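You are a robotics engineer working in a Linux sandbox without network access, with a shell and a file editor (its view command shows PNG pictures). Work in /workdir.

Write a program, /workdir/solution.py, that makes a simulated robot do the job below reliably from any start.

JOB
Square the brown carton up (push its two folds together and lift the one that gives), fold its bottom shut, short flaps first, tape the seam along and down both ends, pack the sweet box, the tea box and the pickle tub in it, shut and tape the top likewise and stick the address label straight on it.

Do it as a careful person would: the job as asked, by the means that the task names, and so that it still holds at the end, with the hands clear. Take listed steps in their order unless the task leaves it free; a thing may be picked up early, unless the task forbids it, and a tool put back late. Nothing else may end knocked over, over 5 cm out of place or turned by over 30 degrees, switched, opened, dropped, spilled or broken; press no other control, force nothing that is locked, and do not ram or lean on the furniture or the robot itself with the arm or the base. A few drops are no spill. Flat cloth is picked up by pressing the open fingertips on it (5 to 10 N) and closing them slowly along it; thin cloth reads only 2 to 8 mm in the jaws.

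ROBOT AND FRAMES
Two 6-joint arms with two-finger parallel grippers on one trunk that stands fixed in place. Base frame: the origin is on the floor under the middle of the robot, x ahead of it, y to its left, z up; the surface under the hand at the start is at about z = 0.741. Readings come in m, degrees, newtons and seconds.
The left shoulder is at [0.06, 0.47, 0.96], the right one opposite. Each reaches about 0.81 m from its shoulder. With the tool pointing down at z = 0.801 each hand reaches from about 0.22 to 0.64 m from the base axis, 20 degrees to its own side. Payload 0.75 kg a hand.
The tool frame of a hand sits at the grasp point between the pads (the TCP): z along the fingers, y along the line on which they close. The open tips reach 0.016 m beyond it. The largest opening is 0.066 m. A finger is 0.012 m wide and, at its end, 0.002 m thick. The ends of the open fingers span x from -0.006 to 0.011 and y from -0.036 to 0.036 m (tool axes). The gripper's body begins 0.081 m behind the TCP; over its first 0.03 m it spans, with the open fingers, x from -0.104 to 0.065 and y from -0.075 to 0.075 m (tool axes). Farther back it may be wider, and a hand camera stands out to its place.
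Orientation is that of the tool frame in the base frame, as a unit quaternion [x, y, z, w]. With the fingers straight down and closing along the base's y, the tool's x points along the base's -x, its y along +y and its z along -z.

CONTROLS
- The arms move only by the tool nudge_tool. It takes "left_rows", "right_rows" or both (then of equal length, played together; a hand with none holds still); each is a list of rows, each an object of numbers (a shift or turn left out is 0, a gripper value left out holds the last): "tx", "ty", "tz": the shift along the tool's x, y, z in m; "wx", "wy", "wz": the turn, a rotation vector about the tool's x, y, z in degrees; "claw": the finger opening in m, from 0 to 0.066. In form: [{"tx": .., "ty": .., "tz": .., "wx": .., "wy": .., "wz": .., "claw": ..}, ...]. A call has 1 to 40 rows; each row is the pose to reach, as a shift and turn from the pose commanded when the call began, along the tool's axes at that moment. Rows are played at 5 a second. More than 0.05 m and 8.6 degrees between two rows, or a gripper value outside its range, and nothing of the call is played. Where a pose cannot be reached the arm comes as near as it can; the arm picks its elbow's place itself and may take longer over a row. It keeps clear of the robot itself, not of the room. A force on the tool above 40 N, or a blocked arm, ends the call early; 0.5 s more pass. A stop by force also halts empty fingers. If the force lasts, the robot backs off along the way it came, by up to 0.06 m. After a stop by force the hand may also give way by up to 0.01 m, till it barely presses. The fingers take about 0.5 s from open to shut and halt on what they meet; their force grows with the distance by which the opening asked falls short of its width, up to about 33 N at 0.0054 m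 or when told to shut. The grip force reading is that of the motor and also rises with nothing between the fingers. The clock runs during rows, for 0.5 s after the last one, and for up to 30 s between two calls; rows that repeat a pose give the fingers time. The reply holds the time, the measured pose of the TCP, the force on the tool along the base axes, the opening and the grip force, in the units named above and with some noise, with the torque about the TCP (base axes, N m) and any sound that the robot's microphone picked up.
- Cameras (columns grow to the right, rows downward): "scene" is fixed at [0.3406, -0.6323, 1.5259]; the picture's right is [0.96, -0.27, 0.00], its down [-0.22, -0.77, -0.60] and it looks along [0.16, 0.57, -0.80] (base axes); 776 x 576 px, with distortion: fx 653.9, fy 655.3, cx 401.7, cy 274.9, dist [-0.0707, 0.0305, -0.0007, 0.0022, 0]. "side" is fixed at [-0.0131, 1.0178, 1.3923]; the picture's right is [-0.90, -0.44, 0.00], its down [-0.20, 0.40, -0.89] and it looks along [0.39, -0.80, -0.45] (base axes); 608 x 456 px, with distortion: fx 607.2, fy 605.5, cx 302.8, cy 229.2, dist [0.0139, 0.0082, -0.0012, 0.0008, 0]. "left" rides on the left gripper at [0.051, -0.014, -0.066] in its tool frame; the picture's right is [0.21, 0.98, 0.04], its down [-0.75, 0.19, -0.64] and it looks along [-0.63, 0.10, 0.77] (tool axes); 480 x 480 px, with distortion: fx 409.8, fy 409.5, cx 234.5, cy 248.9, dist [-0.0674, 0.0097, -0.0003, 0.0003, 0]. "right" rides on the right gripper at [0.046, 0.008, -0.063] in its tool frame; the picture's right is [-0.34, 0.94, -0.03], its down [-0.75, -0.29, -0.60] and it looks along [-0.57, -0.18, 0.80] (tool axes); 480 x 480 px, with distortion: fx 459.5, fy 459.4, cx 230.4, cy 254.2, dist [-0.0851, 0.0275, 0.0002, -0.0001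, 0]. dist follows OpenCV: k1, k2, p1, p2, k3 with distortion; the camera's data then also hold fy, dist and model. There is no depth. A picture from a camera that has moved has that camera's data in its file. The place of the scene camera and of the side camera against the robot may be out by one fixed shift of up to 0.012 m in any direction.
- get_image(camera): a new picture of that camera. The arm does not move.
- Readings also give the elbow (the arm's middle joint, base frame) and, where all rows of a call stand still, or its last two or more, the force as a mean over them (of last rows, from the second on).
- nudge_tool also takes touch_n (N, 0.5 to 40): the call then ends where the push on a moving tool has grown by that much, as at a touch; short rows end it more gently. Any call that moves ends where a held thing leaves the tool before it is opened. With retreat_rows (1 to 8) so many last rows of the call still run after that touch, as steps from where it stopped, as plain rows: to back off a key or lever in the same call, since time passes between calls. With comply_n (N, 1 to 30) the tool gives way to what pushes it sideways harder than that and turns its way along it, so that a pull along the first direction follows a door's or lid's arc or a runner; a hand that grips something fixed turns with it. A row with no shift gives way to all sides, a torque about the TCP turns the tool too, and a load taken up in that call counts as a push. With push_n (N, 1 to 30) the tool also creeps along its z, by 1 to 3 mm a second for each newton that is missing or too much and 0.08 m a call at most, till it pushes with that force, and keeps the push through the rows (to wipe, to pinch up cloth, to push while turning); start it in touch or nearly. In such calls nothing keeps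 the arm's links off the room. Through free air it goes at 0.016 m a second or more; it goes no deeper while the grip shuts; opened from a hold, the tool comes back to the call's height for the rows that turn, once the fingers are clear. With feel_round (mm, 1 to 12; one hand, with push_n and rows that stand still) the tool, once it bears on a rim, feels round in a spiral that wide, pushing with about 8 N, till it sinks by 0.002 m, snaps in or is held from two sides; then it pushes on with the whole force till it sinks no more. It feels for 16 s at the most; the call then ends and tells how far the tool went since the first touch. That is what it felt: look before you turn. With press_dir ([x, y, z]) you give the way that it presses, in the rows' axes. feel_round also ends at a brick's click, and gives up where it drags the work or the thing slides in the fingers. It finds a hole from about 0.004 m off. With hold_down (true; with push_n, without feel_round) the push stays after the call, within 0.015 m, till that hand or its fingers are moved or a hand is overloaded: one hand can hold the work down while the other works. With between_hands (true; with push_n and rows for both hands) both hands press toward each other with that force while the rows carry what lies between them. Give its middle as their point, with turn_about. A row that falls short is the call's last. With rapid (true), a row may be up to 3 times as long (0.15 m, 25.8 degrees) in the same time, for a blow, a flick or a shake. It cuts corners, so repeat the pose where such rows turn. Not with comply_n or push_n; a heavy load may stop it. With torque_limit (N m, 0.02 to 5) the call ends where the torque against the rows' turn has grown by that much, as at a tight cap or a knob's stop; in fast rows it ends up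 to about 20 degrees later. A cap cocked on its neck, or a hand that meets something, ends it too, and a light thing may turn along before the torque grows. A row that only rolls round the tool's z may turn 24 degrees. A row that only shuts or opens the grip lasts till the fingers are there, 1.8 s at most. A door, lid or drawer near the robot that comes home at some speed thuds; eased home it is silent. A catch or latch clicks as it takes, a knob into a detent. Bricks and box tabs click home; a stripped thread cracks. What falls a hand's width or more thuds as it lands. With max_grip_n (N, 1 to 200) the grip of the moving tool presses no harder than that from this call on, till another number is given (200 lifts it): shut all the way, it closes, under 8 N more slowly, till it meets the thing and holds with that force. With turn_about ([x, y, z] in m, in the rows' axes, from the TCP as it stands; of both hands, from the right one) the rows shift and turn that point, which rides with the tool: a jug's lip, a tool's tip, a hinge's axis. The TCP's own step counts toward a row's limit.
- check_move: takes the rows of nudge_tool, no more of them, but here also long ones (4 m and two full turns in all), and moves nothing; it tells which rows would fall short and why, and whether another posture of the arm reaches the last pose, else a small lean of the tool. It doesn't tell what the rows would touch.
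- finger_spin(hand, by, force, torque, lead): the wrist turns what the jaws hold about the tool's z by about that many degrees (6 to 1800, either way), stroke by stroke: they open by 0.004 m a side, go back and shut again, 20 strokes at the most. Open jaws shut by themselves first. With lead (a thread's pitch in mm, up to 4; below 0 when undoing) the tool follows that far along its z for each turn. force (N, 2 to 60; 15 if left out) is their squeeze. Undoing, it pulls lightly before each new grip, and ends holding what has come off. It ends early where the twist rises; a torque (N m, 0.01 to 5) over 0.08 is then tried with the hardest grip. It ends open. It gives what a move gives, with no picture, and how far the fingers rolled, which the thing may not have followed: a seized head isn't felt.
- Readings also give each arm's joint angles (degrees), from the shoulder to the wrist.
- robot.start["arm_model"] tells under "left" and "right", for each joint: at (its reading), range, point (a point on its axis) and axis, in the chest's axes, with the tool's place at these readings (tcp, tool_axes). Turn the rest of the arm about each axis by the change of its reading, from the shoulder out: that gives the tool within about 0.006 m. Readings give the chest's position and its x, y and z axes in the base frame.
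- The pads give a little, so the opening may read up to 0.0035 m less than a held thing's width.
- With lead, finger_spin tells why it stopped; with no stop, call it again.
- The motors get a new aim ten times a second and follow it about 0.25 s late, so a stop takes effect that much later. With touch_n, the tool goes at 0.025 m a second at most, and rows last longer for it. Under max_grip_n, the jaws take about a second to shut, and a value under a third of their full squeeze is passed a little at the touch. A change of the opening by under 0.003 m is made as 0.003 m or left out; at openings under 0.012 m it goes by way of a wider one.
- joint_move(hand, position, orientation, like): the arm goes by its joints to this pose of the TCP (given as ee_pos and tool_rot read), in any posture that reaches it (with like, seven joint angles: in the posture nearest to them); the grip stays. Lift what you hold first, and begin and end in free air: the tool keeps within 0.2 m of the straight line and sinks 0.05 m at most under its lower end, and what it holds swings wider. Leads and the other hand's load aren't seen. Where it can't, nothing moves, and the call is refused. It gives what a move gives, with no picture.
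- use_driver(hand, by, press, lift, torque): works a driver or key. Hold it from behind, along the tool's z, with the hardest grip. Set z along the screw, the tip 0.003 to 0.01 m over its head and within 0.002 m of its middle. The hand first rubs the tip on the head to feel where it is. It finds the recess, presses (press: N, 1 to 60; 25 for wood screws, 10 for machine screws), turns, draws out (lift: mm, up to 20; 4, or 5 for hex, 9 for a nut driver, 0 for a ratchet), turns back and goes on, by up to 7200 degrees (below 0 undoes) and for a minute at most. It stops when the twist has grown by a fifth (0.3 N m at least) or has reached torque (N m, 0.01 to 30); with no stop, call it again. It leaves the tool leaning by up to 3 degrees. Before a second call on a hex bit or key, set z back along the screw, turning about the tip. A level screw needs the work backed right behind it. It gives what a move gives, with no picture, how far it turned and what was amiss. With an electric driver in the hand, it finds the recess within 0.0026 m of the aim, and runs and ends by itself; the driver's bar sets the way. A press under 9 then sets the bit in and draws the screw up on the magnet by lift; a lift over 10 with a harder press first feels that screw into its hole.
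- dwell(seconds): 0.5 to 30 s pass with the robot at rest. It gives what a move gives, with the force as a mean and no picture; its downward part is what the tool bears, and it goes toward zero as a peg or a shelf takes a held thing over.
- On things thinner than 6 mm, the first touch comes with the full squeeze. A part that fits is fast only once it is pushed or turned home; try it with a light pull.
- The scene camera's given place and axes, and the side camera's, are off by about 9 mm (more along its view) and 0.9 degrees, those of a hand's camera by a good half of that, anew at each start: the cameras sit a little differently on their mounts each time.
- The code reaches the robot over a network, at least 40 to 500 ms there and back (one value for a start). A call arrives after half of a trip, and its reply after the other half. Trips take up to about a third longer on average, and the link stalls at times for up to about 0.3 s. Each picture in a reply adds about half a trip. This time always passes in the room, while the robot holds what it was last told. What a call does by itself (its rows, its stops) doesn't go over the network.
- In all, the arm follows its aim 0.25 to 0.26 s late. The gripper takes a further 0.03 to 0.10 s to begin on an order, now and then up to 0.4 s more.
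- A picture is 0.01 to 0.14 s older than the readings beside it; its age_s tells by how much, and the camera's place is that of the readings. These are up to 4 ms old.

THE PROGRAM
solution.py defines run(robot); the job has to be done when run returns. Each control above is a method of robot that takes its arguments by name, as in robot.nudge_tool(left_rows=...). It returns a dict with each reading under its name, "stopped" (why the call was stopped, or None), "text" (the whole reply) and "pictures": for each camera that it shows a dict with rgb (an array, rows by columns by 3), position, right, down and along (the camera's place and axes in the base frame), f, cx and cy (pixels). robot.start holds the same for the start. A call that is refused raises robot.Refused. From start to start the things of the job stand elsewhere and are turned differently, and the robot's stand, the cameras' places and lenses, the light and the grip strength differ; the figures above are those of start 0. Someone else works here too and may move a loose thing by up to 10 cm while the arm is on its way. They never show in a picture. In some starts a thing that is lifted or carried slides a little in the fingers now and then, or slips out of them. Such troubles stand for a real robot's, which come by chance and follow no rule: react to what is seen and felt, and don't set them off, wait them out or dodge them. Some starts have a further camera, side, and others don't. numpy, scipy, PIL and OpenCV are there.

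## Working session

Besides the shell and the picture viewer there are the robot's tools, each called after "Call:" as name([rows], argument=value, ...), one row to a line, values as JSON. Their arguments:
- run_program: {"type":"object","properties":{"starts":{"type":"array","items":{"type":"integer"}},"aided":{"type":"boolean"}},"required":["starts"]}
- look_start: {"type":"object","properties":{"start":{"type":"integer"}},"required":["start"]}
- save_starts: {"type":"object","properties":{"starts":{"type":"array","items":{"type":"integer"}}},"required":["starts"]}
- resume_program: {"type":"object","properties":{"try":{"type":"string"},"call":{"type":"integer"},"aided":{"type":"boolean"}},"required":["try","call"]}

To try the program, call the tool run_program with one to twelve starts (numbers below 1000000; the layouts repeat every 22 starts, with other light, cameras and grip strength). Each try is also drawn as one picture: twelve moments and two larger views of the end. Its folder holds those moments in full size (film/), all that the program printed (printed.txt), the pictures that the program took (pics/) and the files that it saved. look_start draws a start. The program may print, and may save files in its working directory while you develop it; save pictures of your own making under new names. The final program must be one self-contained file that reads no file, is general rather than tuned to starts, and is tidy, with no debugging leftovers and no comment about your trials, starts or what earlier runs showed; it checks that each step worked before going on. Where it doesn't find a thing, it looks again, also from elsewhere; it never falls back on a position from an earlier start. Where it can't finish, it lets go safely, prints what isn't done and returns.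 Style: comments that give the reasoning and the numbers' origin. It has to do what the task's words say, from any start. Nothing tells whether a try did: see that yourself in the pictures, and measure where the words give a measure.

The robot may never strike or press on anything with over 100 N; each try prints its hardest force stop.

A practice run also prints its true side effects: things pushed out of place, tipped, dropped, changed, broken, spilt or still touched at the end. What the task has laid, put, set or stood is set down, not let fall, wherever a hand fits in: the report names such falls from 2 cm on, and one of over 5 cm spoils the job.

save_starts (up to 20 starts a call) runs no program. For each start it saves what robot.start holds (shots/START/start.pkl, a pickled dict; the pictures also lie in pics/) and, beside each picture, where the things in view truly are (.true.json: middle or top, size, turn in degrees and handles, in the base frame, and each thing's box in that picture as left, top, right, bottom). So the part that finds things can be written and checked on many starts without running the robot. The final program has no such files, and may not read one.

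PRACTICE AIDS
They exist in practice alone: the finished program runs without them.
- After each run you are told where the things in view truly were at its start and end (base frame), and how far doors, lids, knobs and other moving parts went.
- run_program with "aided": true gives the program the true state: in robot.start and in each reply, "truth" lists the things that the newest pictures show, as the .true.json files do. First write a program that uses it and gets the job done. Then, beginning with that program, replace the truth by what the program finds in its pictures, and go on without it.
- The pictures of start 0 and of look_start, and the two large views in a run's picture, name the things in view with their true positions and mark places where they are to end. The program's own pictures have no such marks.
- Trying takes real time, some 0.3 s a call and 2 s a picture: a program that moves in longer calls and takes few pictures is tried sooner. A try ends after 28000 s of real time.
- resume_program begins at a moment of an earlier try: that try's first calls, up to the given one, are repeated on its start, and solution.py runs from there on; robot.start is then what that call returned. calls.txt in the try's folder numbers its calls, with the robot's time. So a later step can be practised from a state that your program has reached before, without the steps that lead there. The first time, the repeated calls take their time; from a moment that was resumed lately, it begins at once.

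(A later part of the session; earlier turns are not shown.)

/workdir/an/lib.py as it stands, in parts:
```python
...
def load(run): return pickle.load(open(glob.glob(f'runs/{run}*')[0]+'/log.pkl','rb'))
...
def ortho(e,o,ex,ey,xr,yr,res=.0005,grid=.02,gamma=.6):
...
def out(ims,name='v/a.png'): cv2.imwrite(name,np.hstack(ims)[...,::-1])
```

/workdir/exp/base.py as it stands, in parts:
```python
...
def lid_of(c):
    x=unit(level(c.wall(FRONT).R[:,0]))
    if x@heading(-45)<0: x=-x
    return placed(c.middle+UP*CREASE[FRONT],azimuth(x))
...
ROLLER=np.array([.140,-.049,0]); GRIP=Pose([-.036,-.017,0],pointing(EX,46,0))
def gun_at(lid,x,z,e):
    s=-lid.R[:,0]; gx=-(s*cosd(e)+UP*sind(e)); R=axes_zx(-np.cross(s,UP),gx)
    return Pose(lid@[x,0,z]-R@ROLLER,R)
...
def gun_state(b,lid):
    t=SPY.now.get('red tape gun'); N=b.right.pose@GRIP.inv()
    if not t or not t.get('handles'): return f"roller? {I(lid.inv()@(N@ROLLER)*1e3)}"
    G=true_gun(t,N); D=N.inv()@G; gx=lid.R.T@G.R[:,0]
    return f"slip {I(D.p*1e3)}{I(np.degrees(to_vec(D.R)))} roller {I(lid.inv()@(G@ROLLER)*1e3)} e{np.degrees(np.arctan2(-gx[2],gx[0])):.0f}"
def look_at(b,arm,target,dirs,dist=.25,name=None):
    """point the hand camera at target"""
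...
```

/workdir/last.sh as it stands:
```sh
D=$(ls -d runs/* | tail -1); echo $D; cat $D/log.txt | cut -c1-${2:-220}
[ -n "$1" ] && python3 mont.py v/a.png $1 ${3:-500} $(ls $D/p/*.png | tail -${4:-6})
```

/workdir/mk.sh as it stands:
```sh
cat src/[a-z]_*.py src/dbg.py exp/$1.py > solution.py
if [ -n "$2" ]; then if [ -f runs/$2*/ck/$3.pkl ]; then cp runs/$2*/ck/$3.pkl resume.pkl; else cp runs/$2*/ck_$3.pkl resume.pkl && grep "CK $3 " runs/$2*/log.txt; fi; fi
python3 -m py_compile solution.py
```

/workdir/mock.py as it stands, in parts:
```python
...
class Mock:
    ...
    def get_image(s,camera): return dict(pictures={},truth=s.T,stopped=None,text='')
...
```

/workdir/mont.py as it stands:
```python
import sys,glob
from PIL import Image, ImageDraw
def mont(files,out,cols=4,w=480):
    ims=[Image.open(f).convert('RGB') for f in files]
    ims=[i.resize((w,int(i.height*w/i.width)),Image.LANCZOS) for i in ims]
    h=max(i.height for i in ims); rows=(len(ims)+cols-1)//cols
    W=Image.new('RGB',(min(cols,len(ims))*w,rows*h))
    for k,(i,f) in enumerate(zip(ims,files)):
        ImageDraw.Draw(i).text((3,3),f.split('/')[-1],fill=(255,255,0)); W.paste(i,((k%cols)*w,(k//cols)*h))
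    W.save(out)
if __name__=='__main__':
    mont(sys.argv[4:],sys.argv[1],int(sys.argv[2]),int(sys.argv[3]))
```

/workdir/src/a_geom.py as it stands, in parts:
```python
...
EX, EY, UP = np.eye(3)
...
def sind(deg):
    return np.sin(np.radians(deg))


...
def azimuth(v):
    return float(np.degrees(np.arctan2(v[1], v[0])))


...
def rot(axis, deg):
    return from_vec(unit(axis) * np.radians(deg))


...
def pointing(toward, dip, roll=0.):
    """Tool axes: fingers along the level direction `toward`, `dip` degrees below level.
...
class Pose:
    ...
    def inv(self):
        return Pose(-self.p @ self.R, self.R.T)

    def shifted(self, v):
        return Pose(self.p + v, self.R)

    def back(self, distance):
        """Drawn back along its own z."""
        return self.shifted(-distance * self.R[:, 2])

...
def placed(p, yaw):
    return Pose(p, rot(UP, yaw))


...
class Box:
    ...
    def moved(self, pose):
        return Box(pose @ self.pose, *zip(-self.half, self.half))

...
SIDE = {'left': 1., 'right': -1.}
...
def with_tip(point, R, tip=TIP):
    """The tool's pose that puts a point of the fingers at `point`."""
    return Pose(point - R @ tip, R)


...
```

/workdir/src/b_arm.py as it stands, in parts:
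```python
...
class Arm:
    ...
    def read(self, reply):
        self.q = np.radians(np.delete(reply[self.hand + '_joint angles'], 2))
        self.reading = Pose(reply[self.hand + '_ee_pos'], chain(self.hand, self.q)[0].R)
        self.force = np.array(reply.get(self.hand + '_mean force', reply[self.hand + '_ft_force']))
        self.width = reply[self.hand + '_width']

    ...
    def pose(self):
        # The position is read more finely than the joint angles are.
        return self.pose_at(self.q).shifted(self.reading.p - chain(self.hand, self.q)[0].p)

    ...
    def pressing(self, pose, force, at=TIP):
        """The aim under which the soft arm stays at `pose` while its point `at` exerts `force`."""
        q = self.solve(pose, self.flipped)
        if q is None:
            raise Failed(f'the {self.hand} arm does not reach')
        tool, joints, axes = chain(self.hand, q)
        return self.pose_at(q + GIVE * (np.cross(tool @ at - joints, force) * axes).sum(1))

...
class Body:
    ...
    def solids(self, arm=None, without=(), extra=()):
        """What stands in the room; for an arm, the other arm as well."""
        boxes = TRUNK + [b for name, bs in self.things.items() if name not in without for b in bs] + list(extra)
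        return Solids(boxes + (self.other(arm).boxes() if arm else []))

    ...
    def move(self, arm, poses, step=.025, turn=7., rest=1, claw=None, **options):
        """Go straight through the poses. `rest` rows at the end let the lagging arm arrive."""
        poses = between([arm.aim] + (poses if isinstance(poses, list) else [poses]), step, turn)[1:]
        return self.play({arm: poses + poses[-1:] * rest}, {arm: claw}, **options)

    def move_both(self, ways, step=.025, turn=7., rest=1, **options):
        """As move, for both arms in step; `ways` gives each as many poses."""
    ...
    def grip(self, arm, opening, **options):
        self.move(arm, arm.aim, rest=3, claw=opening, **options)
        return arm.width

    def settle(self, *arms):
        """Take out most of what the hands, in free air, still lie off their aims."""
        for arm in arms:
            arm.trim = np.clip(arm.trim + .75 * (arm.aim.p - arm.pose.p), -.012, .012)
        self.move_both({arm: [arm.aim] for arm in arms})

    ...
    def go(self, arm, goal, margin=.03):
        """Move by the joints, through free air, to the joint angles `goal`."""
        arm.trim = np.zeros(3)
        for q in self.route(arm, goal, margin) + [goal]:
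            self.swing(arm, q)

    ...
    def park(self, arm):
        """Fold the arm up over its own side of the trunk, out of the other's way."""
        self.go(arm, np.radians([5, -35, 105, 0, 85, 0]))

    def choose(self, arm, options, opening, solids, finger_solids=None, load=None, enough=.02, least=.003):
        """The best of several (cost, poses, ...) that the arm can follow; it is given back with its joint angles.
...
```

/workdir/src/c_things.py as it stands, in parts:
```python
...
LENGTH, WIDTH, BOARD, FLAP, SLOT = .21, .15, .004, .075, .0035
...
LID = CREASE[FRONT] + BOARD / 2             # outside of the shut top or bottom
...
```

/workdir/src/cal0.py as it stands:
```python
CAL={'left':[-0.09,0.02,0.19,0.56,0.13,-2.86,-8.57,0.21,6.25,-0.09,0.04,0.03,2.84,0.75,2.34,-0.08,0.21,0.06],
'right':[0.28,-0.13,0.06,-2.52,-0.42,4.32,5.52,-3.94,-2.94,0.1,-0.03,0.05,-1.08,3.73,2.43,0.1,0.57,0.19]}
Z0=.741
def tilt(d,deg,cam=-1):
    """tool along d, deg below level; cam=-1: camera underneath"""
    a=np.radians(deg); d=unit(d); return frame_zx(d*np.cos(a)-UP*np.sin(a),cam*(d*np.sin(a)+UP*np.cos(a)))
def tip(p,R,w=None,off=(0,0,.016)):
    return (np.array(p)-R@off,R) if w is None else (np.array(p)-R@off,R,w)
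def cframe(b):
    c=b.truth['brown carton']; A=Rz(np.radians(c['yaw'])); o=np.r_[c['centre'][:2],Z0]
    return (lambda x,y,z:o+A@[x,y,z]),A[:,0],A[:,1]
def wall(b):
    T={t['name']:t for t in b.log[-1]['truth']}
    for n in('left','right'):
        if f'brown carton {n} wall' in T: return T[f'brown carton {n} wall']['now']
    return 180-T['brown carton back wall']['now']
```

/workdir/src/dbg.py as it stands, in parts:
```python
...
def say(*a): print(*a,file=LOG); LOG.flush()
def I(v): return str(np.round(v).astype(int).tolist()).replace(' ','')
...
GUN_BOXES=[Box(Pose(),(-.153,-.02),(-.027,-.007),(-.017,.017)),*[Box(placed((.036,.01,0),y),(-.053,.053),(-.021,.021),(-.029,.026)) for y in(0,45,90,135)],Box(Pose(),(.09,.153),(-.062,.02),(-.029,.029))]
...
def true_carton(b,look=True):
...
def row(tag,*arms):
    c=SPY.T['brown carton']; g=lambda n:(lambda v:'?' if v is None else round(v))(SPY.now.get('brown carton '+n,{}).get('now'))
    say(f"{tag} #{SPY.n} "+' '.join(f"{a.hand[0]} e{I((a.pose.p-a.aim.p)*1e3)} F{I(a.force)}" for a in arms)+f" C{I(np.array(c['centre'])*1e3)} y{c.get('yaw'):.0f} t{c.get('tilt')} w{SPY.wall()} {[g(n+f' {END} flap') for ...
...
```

View /workdir/v/a.png

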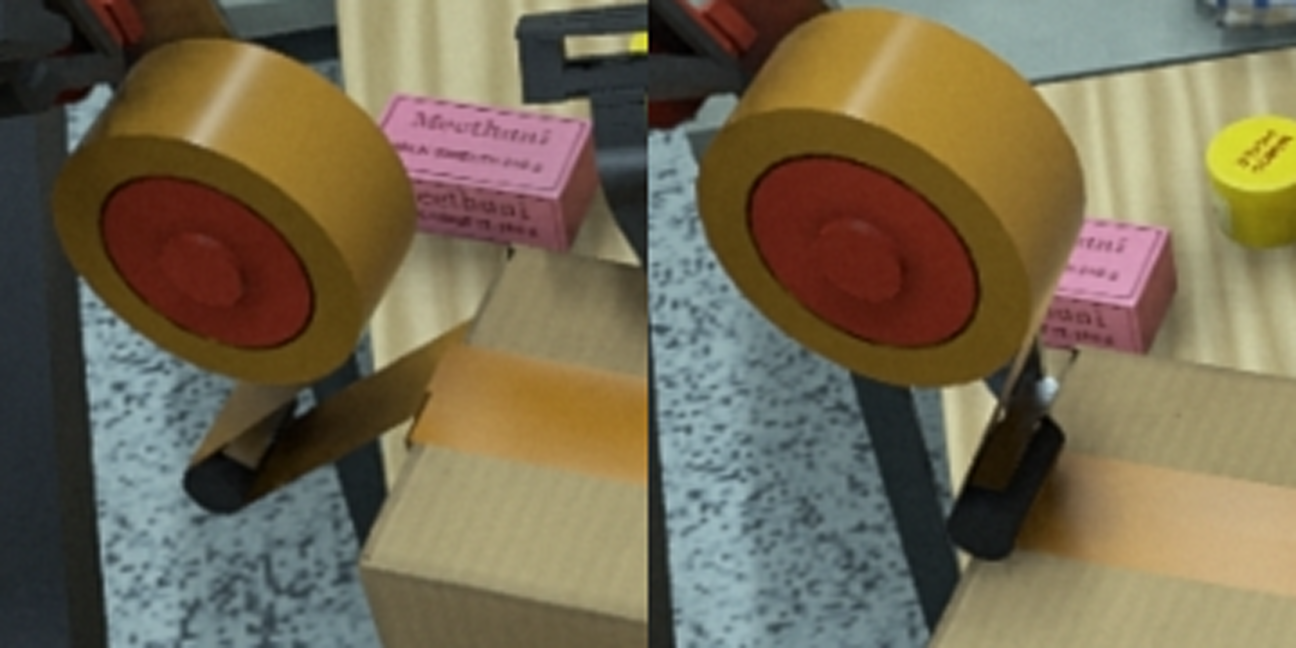

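```bash
cd /workdir && for d in runs/00[1-6]*; do echo $d $(ls $d/p 2>/dev/null | tr '\n' ' ' | cut -c1-300); done; grep -n -i "gun" exp/e1.py exp/e2.py exp/e3.py exp/e4.py | cut -c1-200; cat an/lib.py
```

```text
runs/002_start0
runs/003_start0
runs/003_start5
runs/004_start0 003_left.png 005_left.png 007_left.png 009_left.png 011_left.png 013_left.png 015_left.png 017_left.png 019_left.png 021_left.png 026_scene.png 027_side.png 028_left.png 029_right.png 046_scene.png 050_side.png 051_scene.png 054_side.png 055_scene.png 059_side.png 060_scene.png 067_scene.png
runs/005_start0 002_right.png 004_right.png 006_right.png 008_right.png 014_scene.png 025_scene.png 027_scene.png
runs/006_start0 003_scene.png 047_left.png 048_right.png 049_scene.png
exp/e1.py:9:    print(b.truth.get('red tape gun'))
exp/e1.py:10:    g=np.array(b.truth['red tape gun']['centre'])
exec(open('an/flatfit.py').read().split("if __name__")[0])
exec(open('src/cal0.py').read())
import glob
def load(run): return pickle.load(open(glob.glob(f'runs/{run}*')[0]+'/log.pkl','rb'))
def camof(e):
    h,pic=next(iter(e['pictures'].items()))
    if h not in SIDE:
        x=np.array({'scene':[6.09,5.12,-1.39,-.17,.54,.3],'side':[12.3,4.57,-12.09,-.23,-.38,-.41]}[h])
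        return pic,pic['position']+x[:3]/1e3,Rv(np.radians(x[3:]))@axes(pic)
    a=e['arms'][h]; R=fk(h,a['q'])[1]; p=np.array(e['last'][h+'_ee_pos']); z=a['cal']
    return pic,a['p']+a['R']@(R.T@(pic['position']-p)+z[6:9]/1e3),a['R']@Rv(np.radians(z[9:12]))@R.T@axes(pic)
def ortho(e,o,ex,ey,xr,yr,res=.0005,grid=.02,gamma=.6):
    pic,c,C=camof(e); xs=np.arange(*xr,res); ys=np.arange(*yr,res)[::-1]
    uv=proj(pic,c,C,o+xs[None,:,None]*np.array(ex)+ys[:,None,None]*np.array(ey)).astype(np.float32)
    im=cv2.remap((255*(pic['rgb']/255.)**gamma).astype(np.uint8),uv[...,0],uv[...,1],cv2.INTER_CUBIC); g=im.copy()
    for x in np.arange(np.ceil(xr[0]/grid)*grid,xr[1],grid):
        i=int(round((x-xr[0])/res)); cv2.line(g,(i,0),(i,9999),(0,255,255)); cv2.putText(im,f'{x*1000:.0f}',(i+2,12),0,.35,(255,0,0)); cv2.putText(g,f'{x*1000:.0f}',(i+2,12),0,.35,(255,0,0))
    for y in np.arange(np.ceil(yr[0]/grid)*grid,yr[1],grid):
        i=int(round((ys[0]-y)/res)); cv2.line(g,(0,i),(9999,i),(0,255,255)); cv2.putText(im,f'{y*1000:.0f}',(2,i-2),0,.35,(255,0,0)); cv2.putText(g,f'{y*1000:.0f}',(2,i-2),0,.35,(255,0,0))
    return cv2.addWeighted(im,.65,g,.35,0)
def out(ims,name='v/a.png'): cv2.imwrite(name,np.hstack(ims)[...,::-1])
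```

```bash
cd /workdir && python3 - <<'E'
import cv2,numpy as np,glob
ims=[cv2.imread(f'runs/005_start0/p/00{k}_right.png') for k in(2,4,6,8)]
ims=[(255*(cv2.resize(i,None,fx=1.4,fy=1.4,interpolation=cv2.INTER_CUBIC)/255.)**.6).astype(np.uint8) for i in ims]
cv2.imwrite('v/a.png',np.vstack([np.hstack(ims[:2]),np.hstack(ims[2:])]))
E
```

```text
(no output)
```

View /workdir/v/a.png

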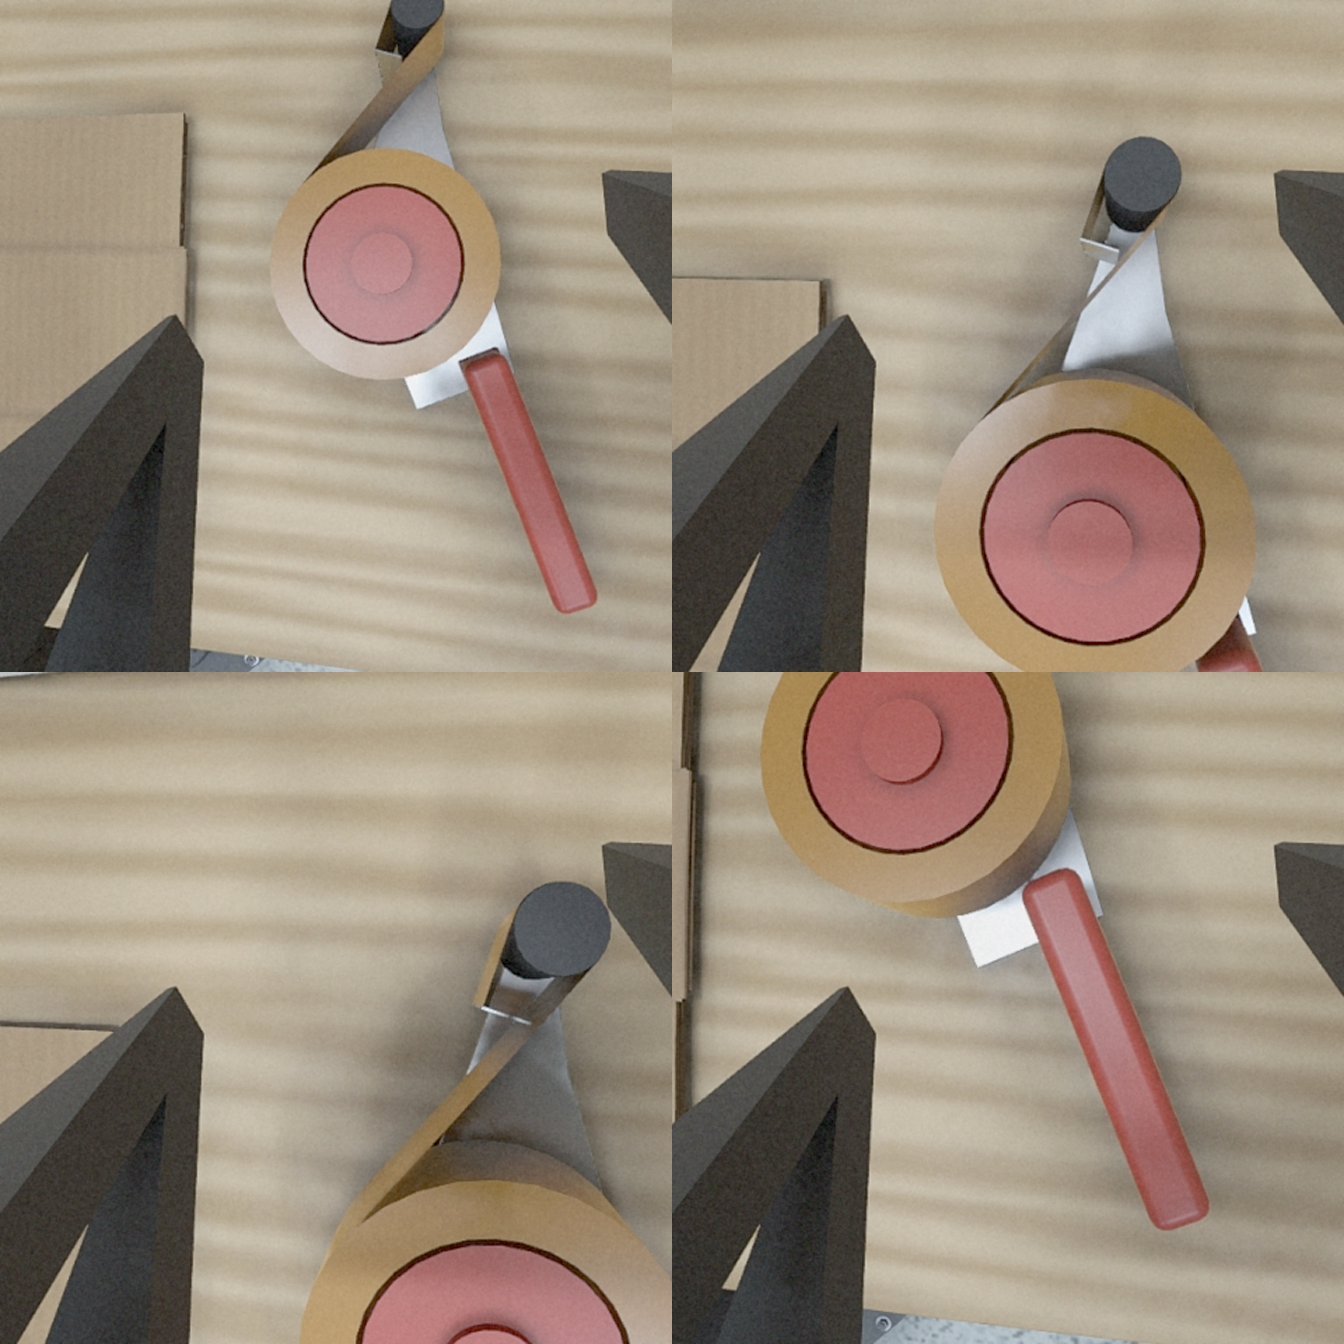

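```bash
cd /workdir
cat exp/base.py > exp/e26.py; cat >> exp/e26.py <<'E'

def main(b):
    L,R=b.arms; c=b.c; lid=lid_of(c); x,y=lid.R[:,0],lid.R[:,1]
    at=GRIP.inv()@ROLLER
    def g(xx,z,e,F=(0,0,0)): return R.pressing(gun_at(lid,xx,z,e)@GRIP,lid.R@F,at)
    for z,e,f in((-.01,25,10),(-.04,25,10),(-.045,45,8),(-.05,60,6),(-.058,65,6),(-.066,65,6),(-.075,65,6)):
        b.move(R,g(-.118,z,e,(f,0,0)),step=.004,turn=3); row(gun_state(b,lid),R)
    b.robot.get_image(camera='scene')
    for xx,z in((-.14,-.075),(-.17,-.075)):
        b.move(R,g(xx,z,65),step=.006,turn=3); row(gun_state(b,lid),R)
    b.robot.get_image(camera='scene')
E
sh mk.sh e26 036 162
cat > crop.py <<'E'
"""crop.py x0 x1 y0 y1 scale files.. -> v/a.png"""
import sys,cv2,numpy as np
a=sys.argv; x0,x1,y0,y1=map(int,a[1:5]); s=float(a[5])
cv2.imwrite('v/a.png',cv2.resize(np.hstack([(255*(cv2.imread(f)[y0:y1,x0:x1]/255.)**.7).astype(np.uint8) for f in a[6:]]),None,fx=s,fy=s,interpolation=cv2.INTER_CUBIC))
E
```

```text
(no output)
```

Call:
resume_program(try="036_start0", call=162, aided=true)

```text
start 0: the program ran to its end; ended at 345 s after 11 calls; force stops 0; side effects: parcel back bottom is still touched; parcel gun is still touched; picture: runs/038_start0/film.png
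truly, at the start (base frame, m): brown carton middle [0.477, -0.1, 0.743], turned -93.0 degrees; sweet box middle [0.367, 0.255, 0.76], turned -28.0 degrees; brown carton inside top [0.432, -0.098, 0.82], turned -93.0 degrees; tea box middle [0.37, 0.083, 0.762], turned 177.0 degrees; pickle tub middle [0.48, 0.294, 0.761], turned -135.0 degrees; address label middle [0.605, 0.148, 0.816], turned -93.0 degrees; brown carton left bottom flap middle [0.394, -0.066, 0.75], turned to 0.0 degrees (shut 90.0, open 0.0); brown carton front bottom flap middle [0.388, -0.096, 0.743], turned to 0.0 degrees (shut 90.0, open 0.0); brown carton back bottom flap middle [0.38, -0.245, 0.752], turned to 0.0 degrees (shut 90.0, open 0.0); brown carton left wall middle [0.478, -0.07, 0.75], turned to 2.0 degrees (shut 90.0, open 0.0); brown carton right bottom flap middle [0.383, -0.276, 0.746], turned to -0.0 degrees (shut 90.0, open 0.0); brown carton back wall middle [0.469, -0.25, 0.752], turned to 178.0 degrees (shut 90.0, open 0.0); brown carton right wall middle [0.467, -0.28, 0.746], turned to 2.0 degrees (shut 90.0, open 0.0); brown carton left top flap middle [0.563, -0.075, 0.75], turned to 0.0 degrees (shut 90.0, open 0.0); brown carton front top flap middle [0.566, -0.105, 0.743], turned to 0.0 degrees (shut 90.0, open 0.0); brown carton back top flap middle [0.558, -0.255, 0.752], turned to 0.0 degrees (shut 90.0, open 0.0)
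truly, at the end (base frame, m): brown carton middle [0.386, -0.158, 0.868], turned -30.0 degrees; sweet box middle [0.367, 0.255, 0.76], turned -28.0 degrees; brown carton inside top [0.424, -0.091, 0.912], turned -30.0 degrees; tea box middle [0.37, 0.086, 0.762], turned 179.0 degrees; pickle tub middle [0.48, 0.294, 0.761], turned -135.0 degrees; address label middle [0.605, 0.148, 0.816], turned -93.0 degrees; brown carton back bottom flap middle [0.44, -0.056, 0.918], turned to 90.3 degrees (shut 90.0, open 0.0); red tape gun middle [0.261, 0.001, 0.988], turned -31.0 degrees; brown carton back wall middle [0.459, -0.023, 0.868], turned to 89.0 degrees (shut 90.0, open 0.0); brown carton left bottom flap middle [0.363, -0.056, 0.914], turned to 90.0 degrees (shut 90.0, open 0.0); brown carton right bottom flap middle [0.482, -0.125, 0.914], turned to 90.0 degrees (shut 90.0, open 0.0); brown carton front bottom flap middle [0.405, -0.125, 0.918], turned to 90.2 degrees (shut 90.0, open 0.0); brown carton left wall middle [0.33, -0.038, 0.868], turned to 91.0 degrees (shut 90.0, open 0.0); brown carton right wall middle [0.516, -0.143, 0.868], turned to 91.0 degrees (shut 90.0, open 0.0); brown carton back top flap middle [0.46, -0.022, 0.779], turned to -1.0 degrees (shut 90.0, open 0.0); brown carton left top flap middle [0.329, -0.037, 0.783], turned to -1.3 degrees (shut 90.0, open 0.0)
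truly, parts that move: brown carton left bottom flap turns from 90 (shut) to 0 (open) degrees: 0 at the start, 0 to 90 on the way, 90 at the end; brown carton front bottom flap turns from 90 (shut) to 0 (open) degrees: 0 at the start, 0 to 90.3 on the way, 90.2 at the end; brown carton back bottom flap turns from 90 (shut) to 0 (open) degrees: 0 at the start, 0 to 90.3 on the way, 90.3 at the end; brown carton left wall turns from 90 (shut) to 0 (open) degrees: 2 at the start, 2 to 91 on the way, 91 at the end; brown carton right bottom flap turns from 90 (shut) to 0 (open) degrees: -0 at the start, -0 to 90 on the way, 90 at the end; brown carton back wall turns from 90 (shut) to 0 (open) degrees: 178 at the start, 89 to 178 on the way, 89 at the end; brown carton right wall turns from 90 (shut) to 0 (open) degrees: 2 at the start, 2 to 91 on the way, 91 at the end; brown carton left top flap turns from 90 (shut) to 0 (open) degrees: 0 at the start, -1.3 to 0 on the way, -1.3 at the end
```

```bash
cd /workdir && sh last.sh "" 130; python3 crop.py 150 330 110 300 3 $(ls -d runs/* | tail -1)/p/*scene.png
```

```text
runs/038_start0
TEXT 163 ['heard: rip']
slip [0,-5,-1][0,1,-7] roller [-123,1,-31] e32 #163 r e[-20,7,-3] F[-5,2,-8] C[386,-158,868] y-30 t90 w91.0 [90,90,90,90]
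TEXT 164 ['heard: rip']
slip [1,-5,-2][0,1,-7] roller [-122,2,-56] e32 #164 r e[-19,7,4] F[-5,3,-1] C[386,-158,868] y-30 t90 w91.0 [90,90,90,90]
TEXT 165 ['heard: snap']
slip [1,-6,-2][0,1,-8] roller [-125,0,-59] e52 #165 r e[-13,5,-2] F[-2,10,-6] C[386,-158,868] y-30 t90 w91.0 [90,90,90,90]
slip [1,-6,-2][0,1,-7] roller [-135,4,-51] e67 #166 r e[-14,8,4] F[-3,10,-2] C[386,-158,868] y-30 t90 w91.0 [90,90,90,90]
slip [1,-6,-1][0,0,-7] roller [-141,3,-52] e72 #167 r e[-19,11,11] F[-4,8,1] C[386,-158,868] y-30 t90 w91.0 [90,90,90,90]
slip [0,-5,-2][0,0,-7] roller [-143,7,-53] e72 #168 r e[-19,12,17] F[-6,6,7] C[386,-158,868] y-30 t90 w91.0 [90,90,90,90]
slip [1,-5,0][0,-2,-6] roller [-147,6,-58] e72 #169 r e[-23,16,21] F[-8,5,10] C[386,-158,868] y-30 t90 w91.0 [90,90,90,90]
slip [1,-5,-1][0,1,-7] roller [-165,0,-75] e72 #171 r e[-3,0,4] F[-1,-6,-3] C[386,-158,868] y-30 t90 w91.0 [90,90,90,90]
slip [1,-5,-1][0,0,-6] roller [-188,-4,-79] e72 #172 r e[1,-4,0] F[0,-7,-5] C[386,-158,868] y-30 t90 w91.0 [90,90,90,90]
real 29
```

View /workdir/v/a.png

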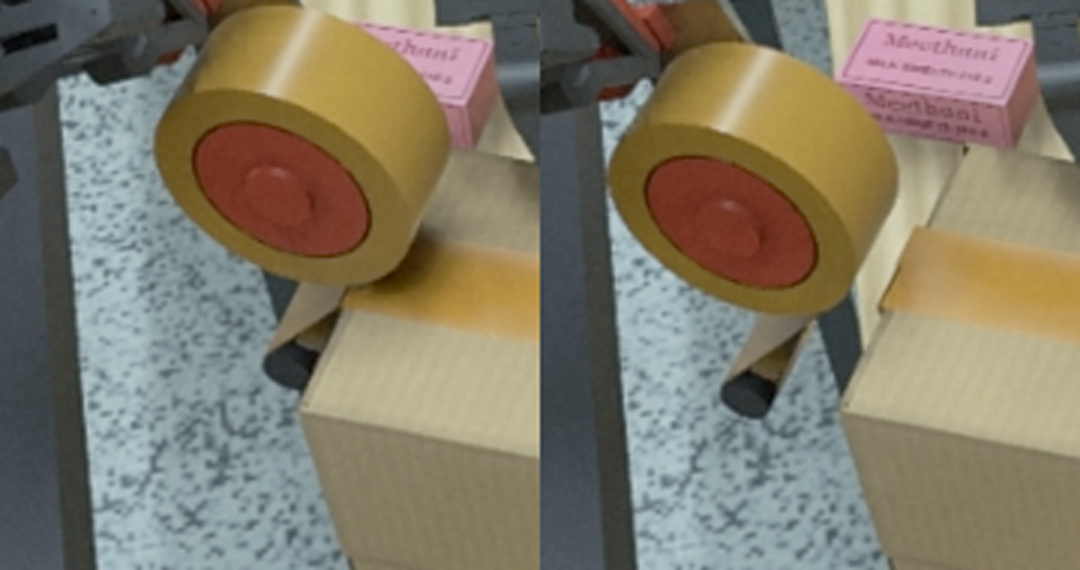

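```bash
cd /workdir
cat > /tmp/t.py <<'E'
exec(open('an/lib.py').read())
L=[e for e in load('005') if e.get('pictures') and list(e['pictures'])==['right']]
a=np.radians(21); ex=np.array([np.cos(a),np.sin(a),0]); ey=np.array([-ex[1],ex[0],0])
ims=[ortho(e,np.array([.468,-.494,.797]),ex,ey,(-.04,.165),(-.075,.075),res=.00032,grid=.02) for e in L[1:3]]
out(ims)
E
python3 /tmp/t.py
```

```text
(no output)
```

View /workdir/v/a.png

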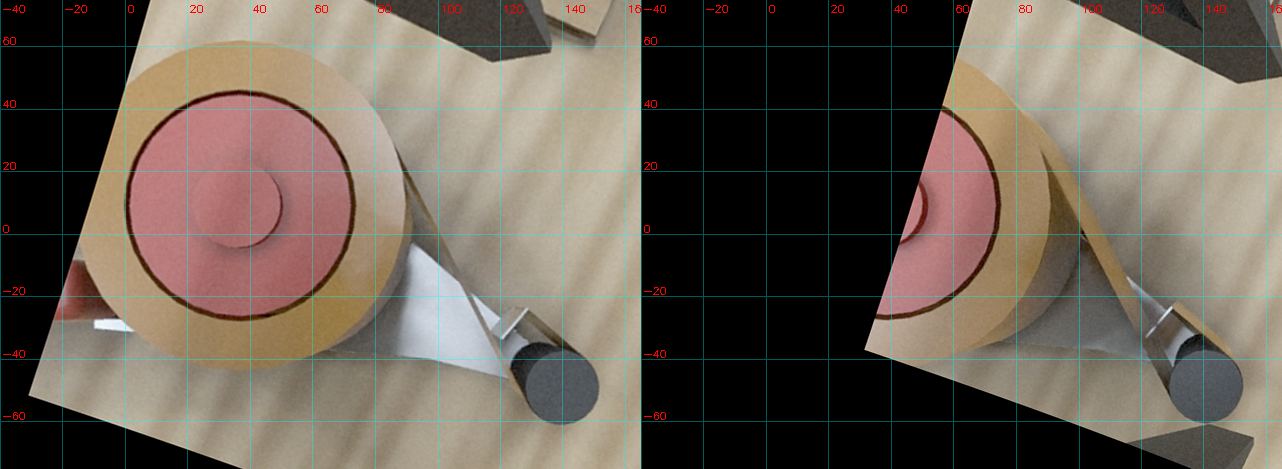

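```bash
cd /workdir && cat exp/base.py > exp/e26.py; cat >> exp/e26.py <<'E'

def main(b):
    L,R=b.arms; c=b.c; lid=lid_of(c); x,y=lid.R[:,0],lid.R[:,1]
    b.move(L,L.pose,step=.01); b.move(L,L.aim.back(.05)); b.park(L)
    g=placed((.468,-.494,.770),21+7)@GRIP
    q,w=b.choose(R,[(0,[g.shifted(UP*.06),g])],.04,b.solids(R),least=-.003); b.go(R,q[0],margin=.02); b.move(R,g.shifted(UP*.02)); b.settle(R)
    b.move(R,g.shifted(-UP*.005),step=.005); row(gun_state(b,lid),R); R.holding=False; R.load=[]; b.grip(R,.045); b.move(R,g.back(.08)); say(SPY.now.get('red tape gun'))
    b.things['gun']=[k.moved(placed((.468,-.494,.770),21)) for k in GUN_BOXES]
    look_at(b,L,lid@[-.109,0,-.02],[(-30,35),(-40,40),(-50,45),(-60,50)],.17)
    look_at(b,R,lid@[.109,0,-.02],[(a,d) for a in(150,130,110,90) for d in (40,55,70)],.17)
    b.park(L); b.park(R); b.robot.get_image(camera='scene')
E
sh mk.sh e26 038 172; python3 mock.py r | cut -c1-150 | tail -5
```

```text
slip [48,536,222][26,58,-63] roller [-124,-78,-42] e60 #181 r e[3,-1,1] F[0,0,0] C[386,-158,868] y-30 t90 w91.0 [90,90,90,90]
{'name': 'red tape gun', 'centre': [0.261, 0.001, 0.988], 'size': [0.307, 0.125, 0.058], 'yaw': -31.0, 'tilt': 90, 'foot_top_z': [0.822, 1.153], 'hand
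real 0
```

Call:
resume_program(try="038_start0", call=172, aided=true)

```text
start 0: the program ran to its end; ended at 381 s after 24 calls; force stops 0; side effects: none; picture: runs/039_start0/film.png
truly, at the start (base frame, m): brown carton middle [0.477, -0.1, 0.743], turned -93.0 degrees; sweet box middle [0.367, 0.255, 0.76], turned -28.0 degrees; brown carton inside top [0.432, -0.098, 0.82], turned -93.0 degrees; tea box middle [0.37, 0.083, 0.762], turned 177.0 degrees; pickle tub middle [0.48, 0.294, 0.761], turned -135.0 degrees; address label middle [0.605, 0.148, 0.816], turned -93.0 degrees; brown carton left bottom flap middle [0.394, -0.066, 0.75], turned to 0.0 degrees (shut 90.0, open 0.0); brown carton front bottom flap middle [0.388, -0.096, 0.743], turned to 0.0 degrees (shut 90.0, open 0.0); brown carton back bottom flap middle [0.38, -0.245, 0.752], turned to 0.0 degrees (shut 90.0, open 0.0); brown carton left wall middle [0.478, -0.07, 0.75], turned to 2.0 degrees (shut 90.0, open 0.0); brown carton right bottom flap middle [0.383, -0.276, 0.746], turned to -0.0 degrees (shut 90.0, open 0.0); brown carton back wall middle [0.469, -0.25, 0.752], turned to 178.0 degrees (shut 90.0, open 0.0); brown carton right wall middle [0.467, -0.28, 0.746], turned to 2.0 degrees (shut 90.0, open 0.0); brown carton left top flap middle [0.563, -0.075, 0.75], turned to 0.0 degrees (shut 90.0, open 0.0); brown carton front top flap middle [0.566, -0.105, 0.743], turned to 0.0 degrees (shut 90.0, open 0.0); brown carton back top flap middle [0.558, -0.255, 0.752], turned to 0.0 degrees (shut 90.0, open 0.0)
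truly, at the end (base frame, m): brown carton middle [0.386, -0.158, 0.868], turned -30.0 degrees; sweet box middle [0.367, 0.255, 0.76], turned -28.0 degrees; brown carton inside top [0.424, -0.091, 0.912], turned -30.0 degrees; tea box middle [0.37, 0.086, 0.762], turned 179.0 degrees; pickle tub middle [0.48, 0.294, 0.761], turned -135.0 degrees; address label middle [0.605, 0.148, 0.816], turned -93.0 degrees; brown carton front bottom flap middle [0.405, -0.124, 0.918], turned to 90.2 degrees (shut 90.0, open 0.0); red tape gun middle [0.473, -0.493, 0.77], turned 28.0 degrees; brown carton right bottom flap middle [0.482, -0.125, 0.915], turned to 90.0 degrees (shut 90.0, open 0.0)
truly, parts that move: brown carton left bottom flap turns from 90 (shut) to 0 (open) degrees: 0 at the start, 0 to 90 on the way, 90 at the end; brown carton front bottom flap turns from 90 (shut) to 0 (open) degrees: 0 at the start, 0 to 90.3 on the way, 90.2 at the end; brown carton back bottom flap turns from 90 (shut) to 0 (open) degrees: 0 at the start, 0 to 90.3 on the way, 90.3 at the end; brown carton left wall turns from 90 (shut) to 0 (open) degrees: 2 at the start, 2 to 91 on the way, 91 at the end; brown carton right bottom flap turns from 90 (shut) to 0 (open) degrees: -0 at the start, -0 to 90 on the way, 90 at the end; brown carton back wall turns from 90 (shut) to 0 (open) degrees: 178 at the start, 89 to 178 on the way, 89 at the end; brown carton right wall turns from 90 (shut) to 0 (open) degrees: 2 at the start, 2 to 91 on the way, 91 at the end; brown carton left top flap turns from 90 (shut) to 0 (open) degrees: 0 at the start, -1.3 to 0 on the way, -1.3 at the end
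```

```bash
cd /workdir && sh last.sh 3 200 450 3
```

```text
runs/039_start0
REFUSED joint_move it found no way there; nothing moved
REFUSED joint_move it found no way there; nothing moved
slip [1,-1,-2][0,0,-1] roller [360,-238,-148] e-0 #183 r e[4,1,7] F[-5,1,6] C[386,-158,868] y-30 t90 w91.0 [?,90,90,?]
{'name': 'red tape gun', 'centre': [0.473, -0.493, 0.77], 'size': [0.307, 0.125, 0.058], 'yaw': 28.0, 'tilt': 0, 'foot_top_z': [0.741, 0.799], 'handles': [[0.398, -0.552, 0.77]]}
real 44
```

View /workdir/v/a.png

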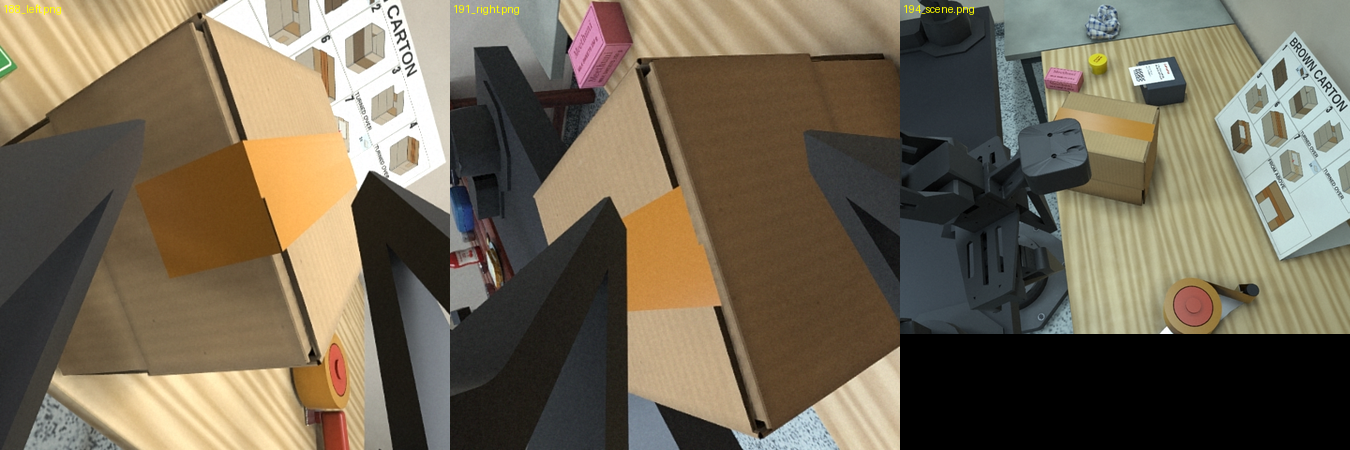

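```bash
cd /workdir
cat exp/base.py > exp/e26.py; cat >> exp/e26.py <<'E'

def main(b):
    L,R=b.arms; c=b.c; lid=lid_of(c); x,y=lid.R[:,0],lid.R[:,1]
    at=GRIP.inv()@ROLLER
    def g(xx,z,e,F=(0,0,0)): return R.pressing(gun_at(lid,xx,z,e)@GRIP,lid.R@F,at)
    for z,e,f in((-.04,110,4),(-.04,110,8),(-.04,110,12),(-.025,110,12),(-.005,110,12)):
        b.move(R,g(.121,z,e,(-f,0,0)),step=.004,turn=3); row(gun_state(b,lid),R)
    b.move(R,g(.16,-.005,100),step=.006,turn=3); row(gun_state(b,lid),R)
    b.robot.get_image(camera='scene'); b.robot.get_image(camera='side')
E
sh mk.sh e26 033 138
```

```text
(no output)
```

Call:
resume_program(try="033_start0", call=138, aided=true)

```text
start 0: the program ran to its end; ended at 287 s after 8 calls; force stops 0; side effects: parcel back bottom is still touched; parcel front bottom is still touched; parcel gun is still touched; picture: runs/040_start0/film.png
truly, at the start (base frame, m): brown carton middle [0.477, -0.1, 0.743], turned -93.0 degrees; sweet box middle [0.367, 0.255, 0.76], turned -28.0 degrees; brown carton inside top [0.432, -0.098, 0.82], turned -93.0 degrees; tea box middle [0.37, 0.083, 0.762], turned 177.0 degrees; pickle tub middle [0.48, 0.294, 0.761], turned -135.0 degrees; address label middle [0.605, 0.148, 0.816], turned -93.0 degrees; brown carton left bottom flap middle [0.394, -0.066, 0.75], turned to 0.0 degrees (shut 90.0, open 0.0); brown carton front bottom flap middle [0.388, -0.096, 0.743], turned to 0.0 degrees (shut 90.0, open 0.0); brown carton back bottom flap middle [0.38, -0.245, 0.752], turned to 0.0 degrees (shut 90.0, open 0.0); brown carton left wall middle [0.478, -0.07, 0.75], turned to 2.0 degrees (shut 90.0, open 0.0); brown carton right bottom flap middle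 [0.383, -0.276, 0.746], turned to -0.0 degrees (shut 90.0, open 0.0); brown carton back wall middle [0.469, -0.25, 0.752], turned to 178.0 degrees (shut 90.0, open 0.0); brown carton right wall middle [0.467, -0.28, 0.746], turned to 2.0 degrees (shut 90.0, open 0.0); brown carton left top flap middle [0.563, -0.075, 0.75], turned to 0.0 degrees (shut 90.0, open 0.0); brown carton front top flap middle [0.566, -0.105, 0.743], turned to 0.0 degrees (shut 90.0, open 0.0); brown carton back top flap middle [0.558, -0.255, 0.752], turned to 0.0 degrees (shut 90.0, open 0.0)
truly, at the end (base frame, m): brown carton middle [0.386, -0.158, 0.868], turned -30.0 degrees; sweet box middle [0.367, 0.255, 0.76], turned -28.0 degrees; brown carton inside top [0.424, -0.091, 0.912], turned -30.0 degrees; tea box middle [0.37, 0.086, 0.762], turned 179.0 degrees; pickle tub middle [0.48, 0.294, 0.761], turned -135.0 degrees; address label middle [0.605, 0.148, 0.816], turned -93.0 degrees; brown carton left bottom flap middle [0.363, -0.056, 0.914], turned to 90.0 degrees (shut 90.0, open 0.0); red tape gun middle [0.625, -0.201, 1.043], turned 156.0 degrees; brown carton left wall middle [0.329, -0.038, 0.868], turned to 91.0 degrees (shut 90.0, open 0.0); brown carton back bottom flap middle [0.44, -0.056, 0.918], turned to 90.3 degrees (shut 90.0, open 0.0); brown carton front bottom flap middle [0.405, -0.125, 0.918], turned to 90.3 degrees (shut 90.0, open 0.0); brown carton back wall middle [0.459, -0.023, 0.868], turned to 89.0 degrees (shut 90.0, open 0.0); brown carton right bottom flap middle [0.482, -0.125, 0.914], turned to 90.0 degrees (shut 90.0, open 0.0); brown carton left top flap middle [0.329, -0.037, 0.783], turned to -1.3 degrees (shut 90.0, open 0.0); brown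 carton front top flap middle [0.387, -0.156, 0.779], turned to 3.9 degrees (shut 90.0, open 0.0); brown carton back top flap middle [0.459, -0.022, 0.779], turned to -1.3 degrees (shut 90.0, open 0.0)
truly, parts that move: brown carton left bottom flap turns from 90 (shut) to 0 (open) degrees: 0 at the start, 0 to 90 on the way, 90 at the end; brown carton front bottom flap turns from 90 (shut) to 0 (open) degrees: 0 at the start, 0 to 90.3 on the way, 90.3 at the end; brown carton back bottom flap turns from 90 (shut) to 0 (open) degrees: 0 at the start, 0 to 90.3 on the way, 90.3 at the end; brown carton left wall turns from 90 (shut) to 0 (open) degrees: 2 at the start, 2 to 91.1 on the way, 91 at the end; brown carton right bottom flap turns from 90 (shut) to 0 (open) degrees: -0 at the start, -0 to 90 on the way, 90 at the end; brown carton back wall turns from 90 (shut) to 0 (open) degrees: 178 at the start, 88.9 to 178 on the way, 89 at the end; brown carton right wall turns from 90 (shut) to 0 (open) degrees: 2 at the start, 2 to 91.1 on the way, 91 at the end; brown carton left top flap turns from 90 (shut) to 0 (open) degrees: 0 at the start, -1.3 to 0 on the way, -1.3 at the end
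```

```bash
cd /workdir && sh last.sh 2 130 600 2
```

```text
runs/040_start0
slip [-4,-2,-4][0,0,1] roller [124,0,-42] e109 #139 r e[9,-16,-5] F[16,0,-2] C[386,-158,868] y-30 t90 w91.1 [90,90,90,90]
TEXT 140 ['heard: rip']
slip [-4,-1,-3][0,0,4] roller [122,1,-43] e107 #140 r e[13,-23,-2] F[8,-3,-5] C[386,-158,868] y-30 t90 w91.0 [90,90,90,90]
slip [-4,0,-4][0,0,6] roller [121,5,-46] e105 #141 r e[19,-32,-1] F[14,-2,-2] C[386,-158,868] y-30 t90 w91.0 [90,90,90,90]
TEXT 142 ['heard: rip']
slip [-4,0,-4][0,0,6] roller [122,7,-32] e105 #142 r e[19,-30,-2] F[0,-5,-8] C[386,-158,868] y-30 t90 w91.0 [90,90,90,90]
TEXT 143 ['heard: rip']
slip [-4,0,-4][0,0,6] roller [120,7,-10] e105 #143 r e[20,-30,-2] F[-7,-7,-9] C[386,-158,868] y-30 t90 w91.0 [90,90,90,90]
slip [-2,-2,-4][0,0,1] roller [160,1,-5] e99 #144 r e[1,0,-2] F[2,1,-6] C[386,-158,868] y-30 t90 w91.0 [90,90,90,90]
real 23
```

```bash
cd /workdir
cat exp/base.py > exp/e27.py; cat >> exp/e27.py <<'E'

def main(b):
    L,R=b.arms; c=true_carton(b,False) if 0 else b.c; lid=lid_of(c); Z=.741; W=.06; off=.025
    A=placed(c.middle-UP*off,azimuth(lid.R[:,0])); H=placed((.40,-.03,Z+.21),-5); B=placed((.42,-.05,Z+LID+off),-20)
    stages=[(A,0,35),(A.shifted(UP*.03),0,35),(H,0,0)]+[(H,t,0) for t in range(15,181,15)]+[(B.shifted(UP*.06),180,30),(B.shifted(UP*.012),180,30),(B.shifted(-UP*.004),180,30)]
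    def hand(arm,F,t,dip,s):
        n=-SIDE[arm.hand]*F.R[:,1]
        Rr=rot(np.cross(UP,n),dip)@rot(F.R[:,1],s*t)@pointing(n,0,0)
        return with_tip(F.p-n*(WIDTH/2+BOARD+.0055*sind(dip)),Rr),n
    for s in(1,-1):
        try:
            plan={}
            for a in b.arms:
                w=[hand(a,*st,s)[0] for st in stages]; plan[a]=b.choose(a,[(0,[w[0].back(.03)]+w)],W,b.solids(without=['carton']))
            break
        except Failed: pass
    for a in b.arms: say(s,I(np.degrees(plan[a][0][0])),I(np.degrees(plan[a][0][-1]))); b.grip(a,W); b.go(a,plan[a][0][0])
    b.move_both({a:[plan[a][1][1].shifted(-.006*hand(a,*stages[0],s)[1])] for a in b.arms}); b.settle(L,R); row('set',L,R)
    P={a:[a.pressing(p,n*8) for p,n in(hand(a,*st,s) for st in stages)] for a in b.arms}
    for i,j in((0,1),(1,2),(2,3),(3,9),(9,15),(15,17),(17,18)):
        b.move_both({a:P[a][i:j] for a in b.arms},step=.012 if i else .004); row(f'{j}',L,R)
        if j in(9,18): b.robot.get_image(camera='scene')
    b.move_both({a:[a.pose,a.pose.back(.04)] for a in b.arms},step=.008); row('off',L,R)
E
sh mk.sh e27 039 193; ls runs/039_start0/ck | sort -n | tail -2; tail -3 runs/039_start0/calls.txt | cut -c1-100;  python3 mock.py r | cut -c1-150 | tail -12
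```

```text
192.pkl
193.pkl
192 378.4 s joint_move
193 381.1 s joint_move
194 381.3 s get_image
WHY left opt0 f1 gap -0.013 at 1/37 p=[472,-4,848] body -0.013 [-118,-24,-92] at [563,109,804]
WHY left opt0 f0 reach 24/37 p=[405,64,954] q=[30,33,105,108,73,177]
WHY left opt0 f0 gap -0.013 at 1/37 p=[472,-4,848] body -0.013 [-118,-24,-92] at [563,109,804]
WHY left opt0 f1 reach 11/37 p=[411,64,947] q=[30,35,103,-72,-74,-176]
Traceback (most recent call last):
  File "solution.py", line 660, in run
  File "solution.py", line 773, in main
KeyError: <__main__.Arm object at 0x7fefb131ec10>

real 0
```

```bash
cd /workdir && sed -i 's/off=.025/off=.014/; s/0,35)/0,41)/g; s/180,30)/180,35)/g' exp/e27.py; sh mk.sh e27 039 193;  python3 mock.py r | cut -c1-150 | head -6
```

```text
1 [33,62,35,-131,-82,-90] [32,53,70,-116,-63,70]
1 [31,6,137,-66,-22,-137] [32,27,126,-54,-36,22]
set #201 l e[0,0,3] F[0,0,0] r e[0,-1,1] F[0,0,0] C[386,-158,868] y-30 t90 w91.0 [90,90,90,90]
1 #202 l e[-1,-1,-1] F[0,0,0] r e[0,0,-1] F[0,0,0] C[386,-158,868] y-30 t90 w91.0 [90,90,90,90]
2 #203 l e[0,-1,14] F[0,0,0] r e[1,0,6] F[0,0,0] C[386,-158,868] y-30 t90 w91.0 [90,90,90,90]
3 #204 l e[1,3,8] F[0,0,0] r e[2,-2,-1] F[0,0,0] C[386,-158,868] y-30 t90 w91.0 [90,90,90,90]
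```

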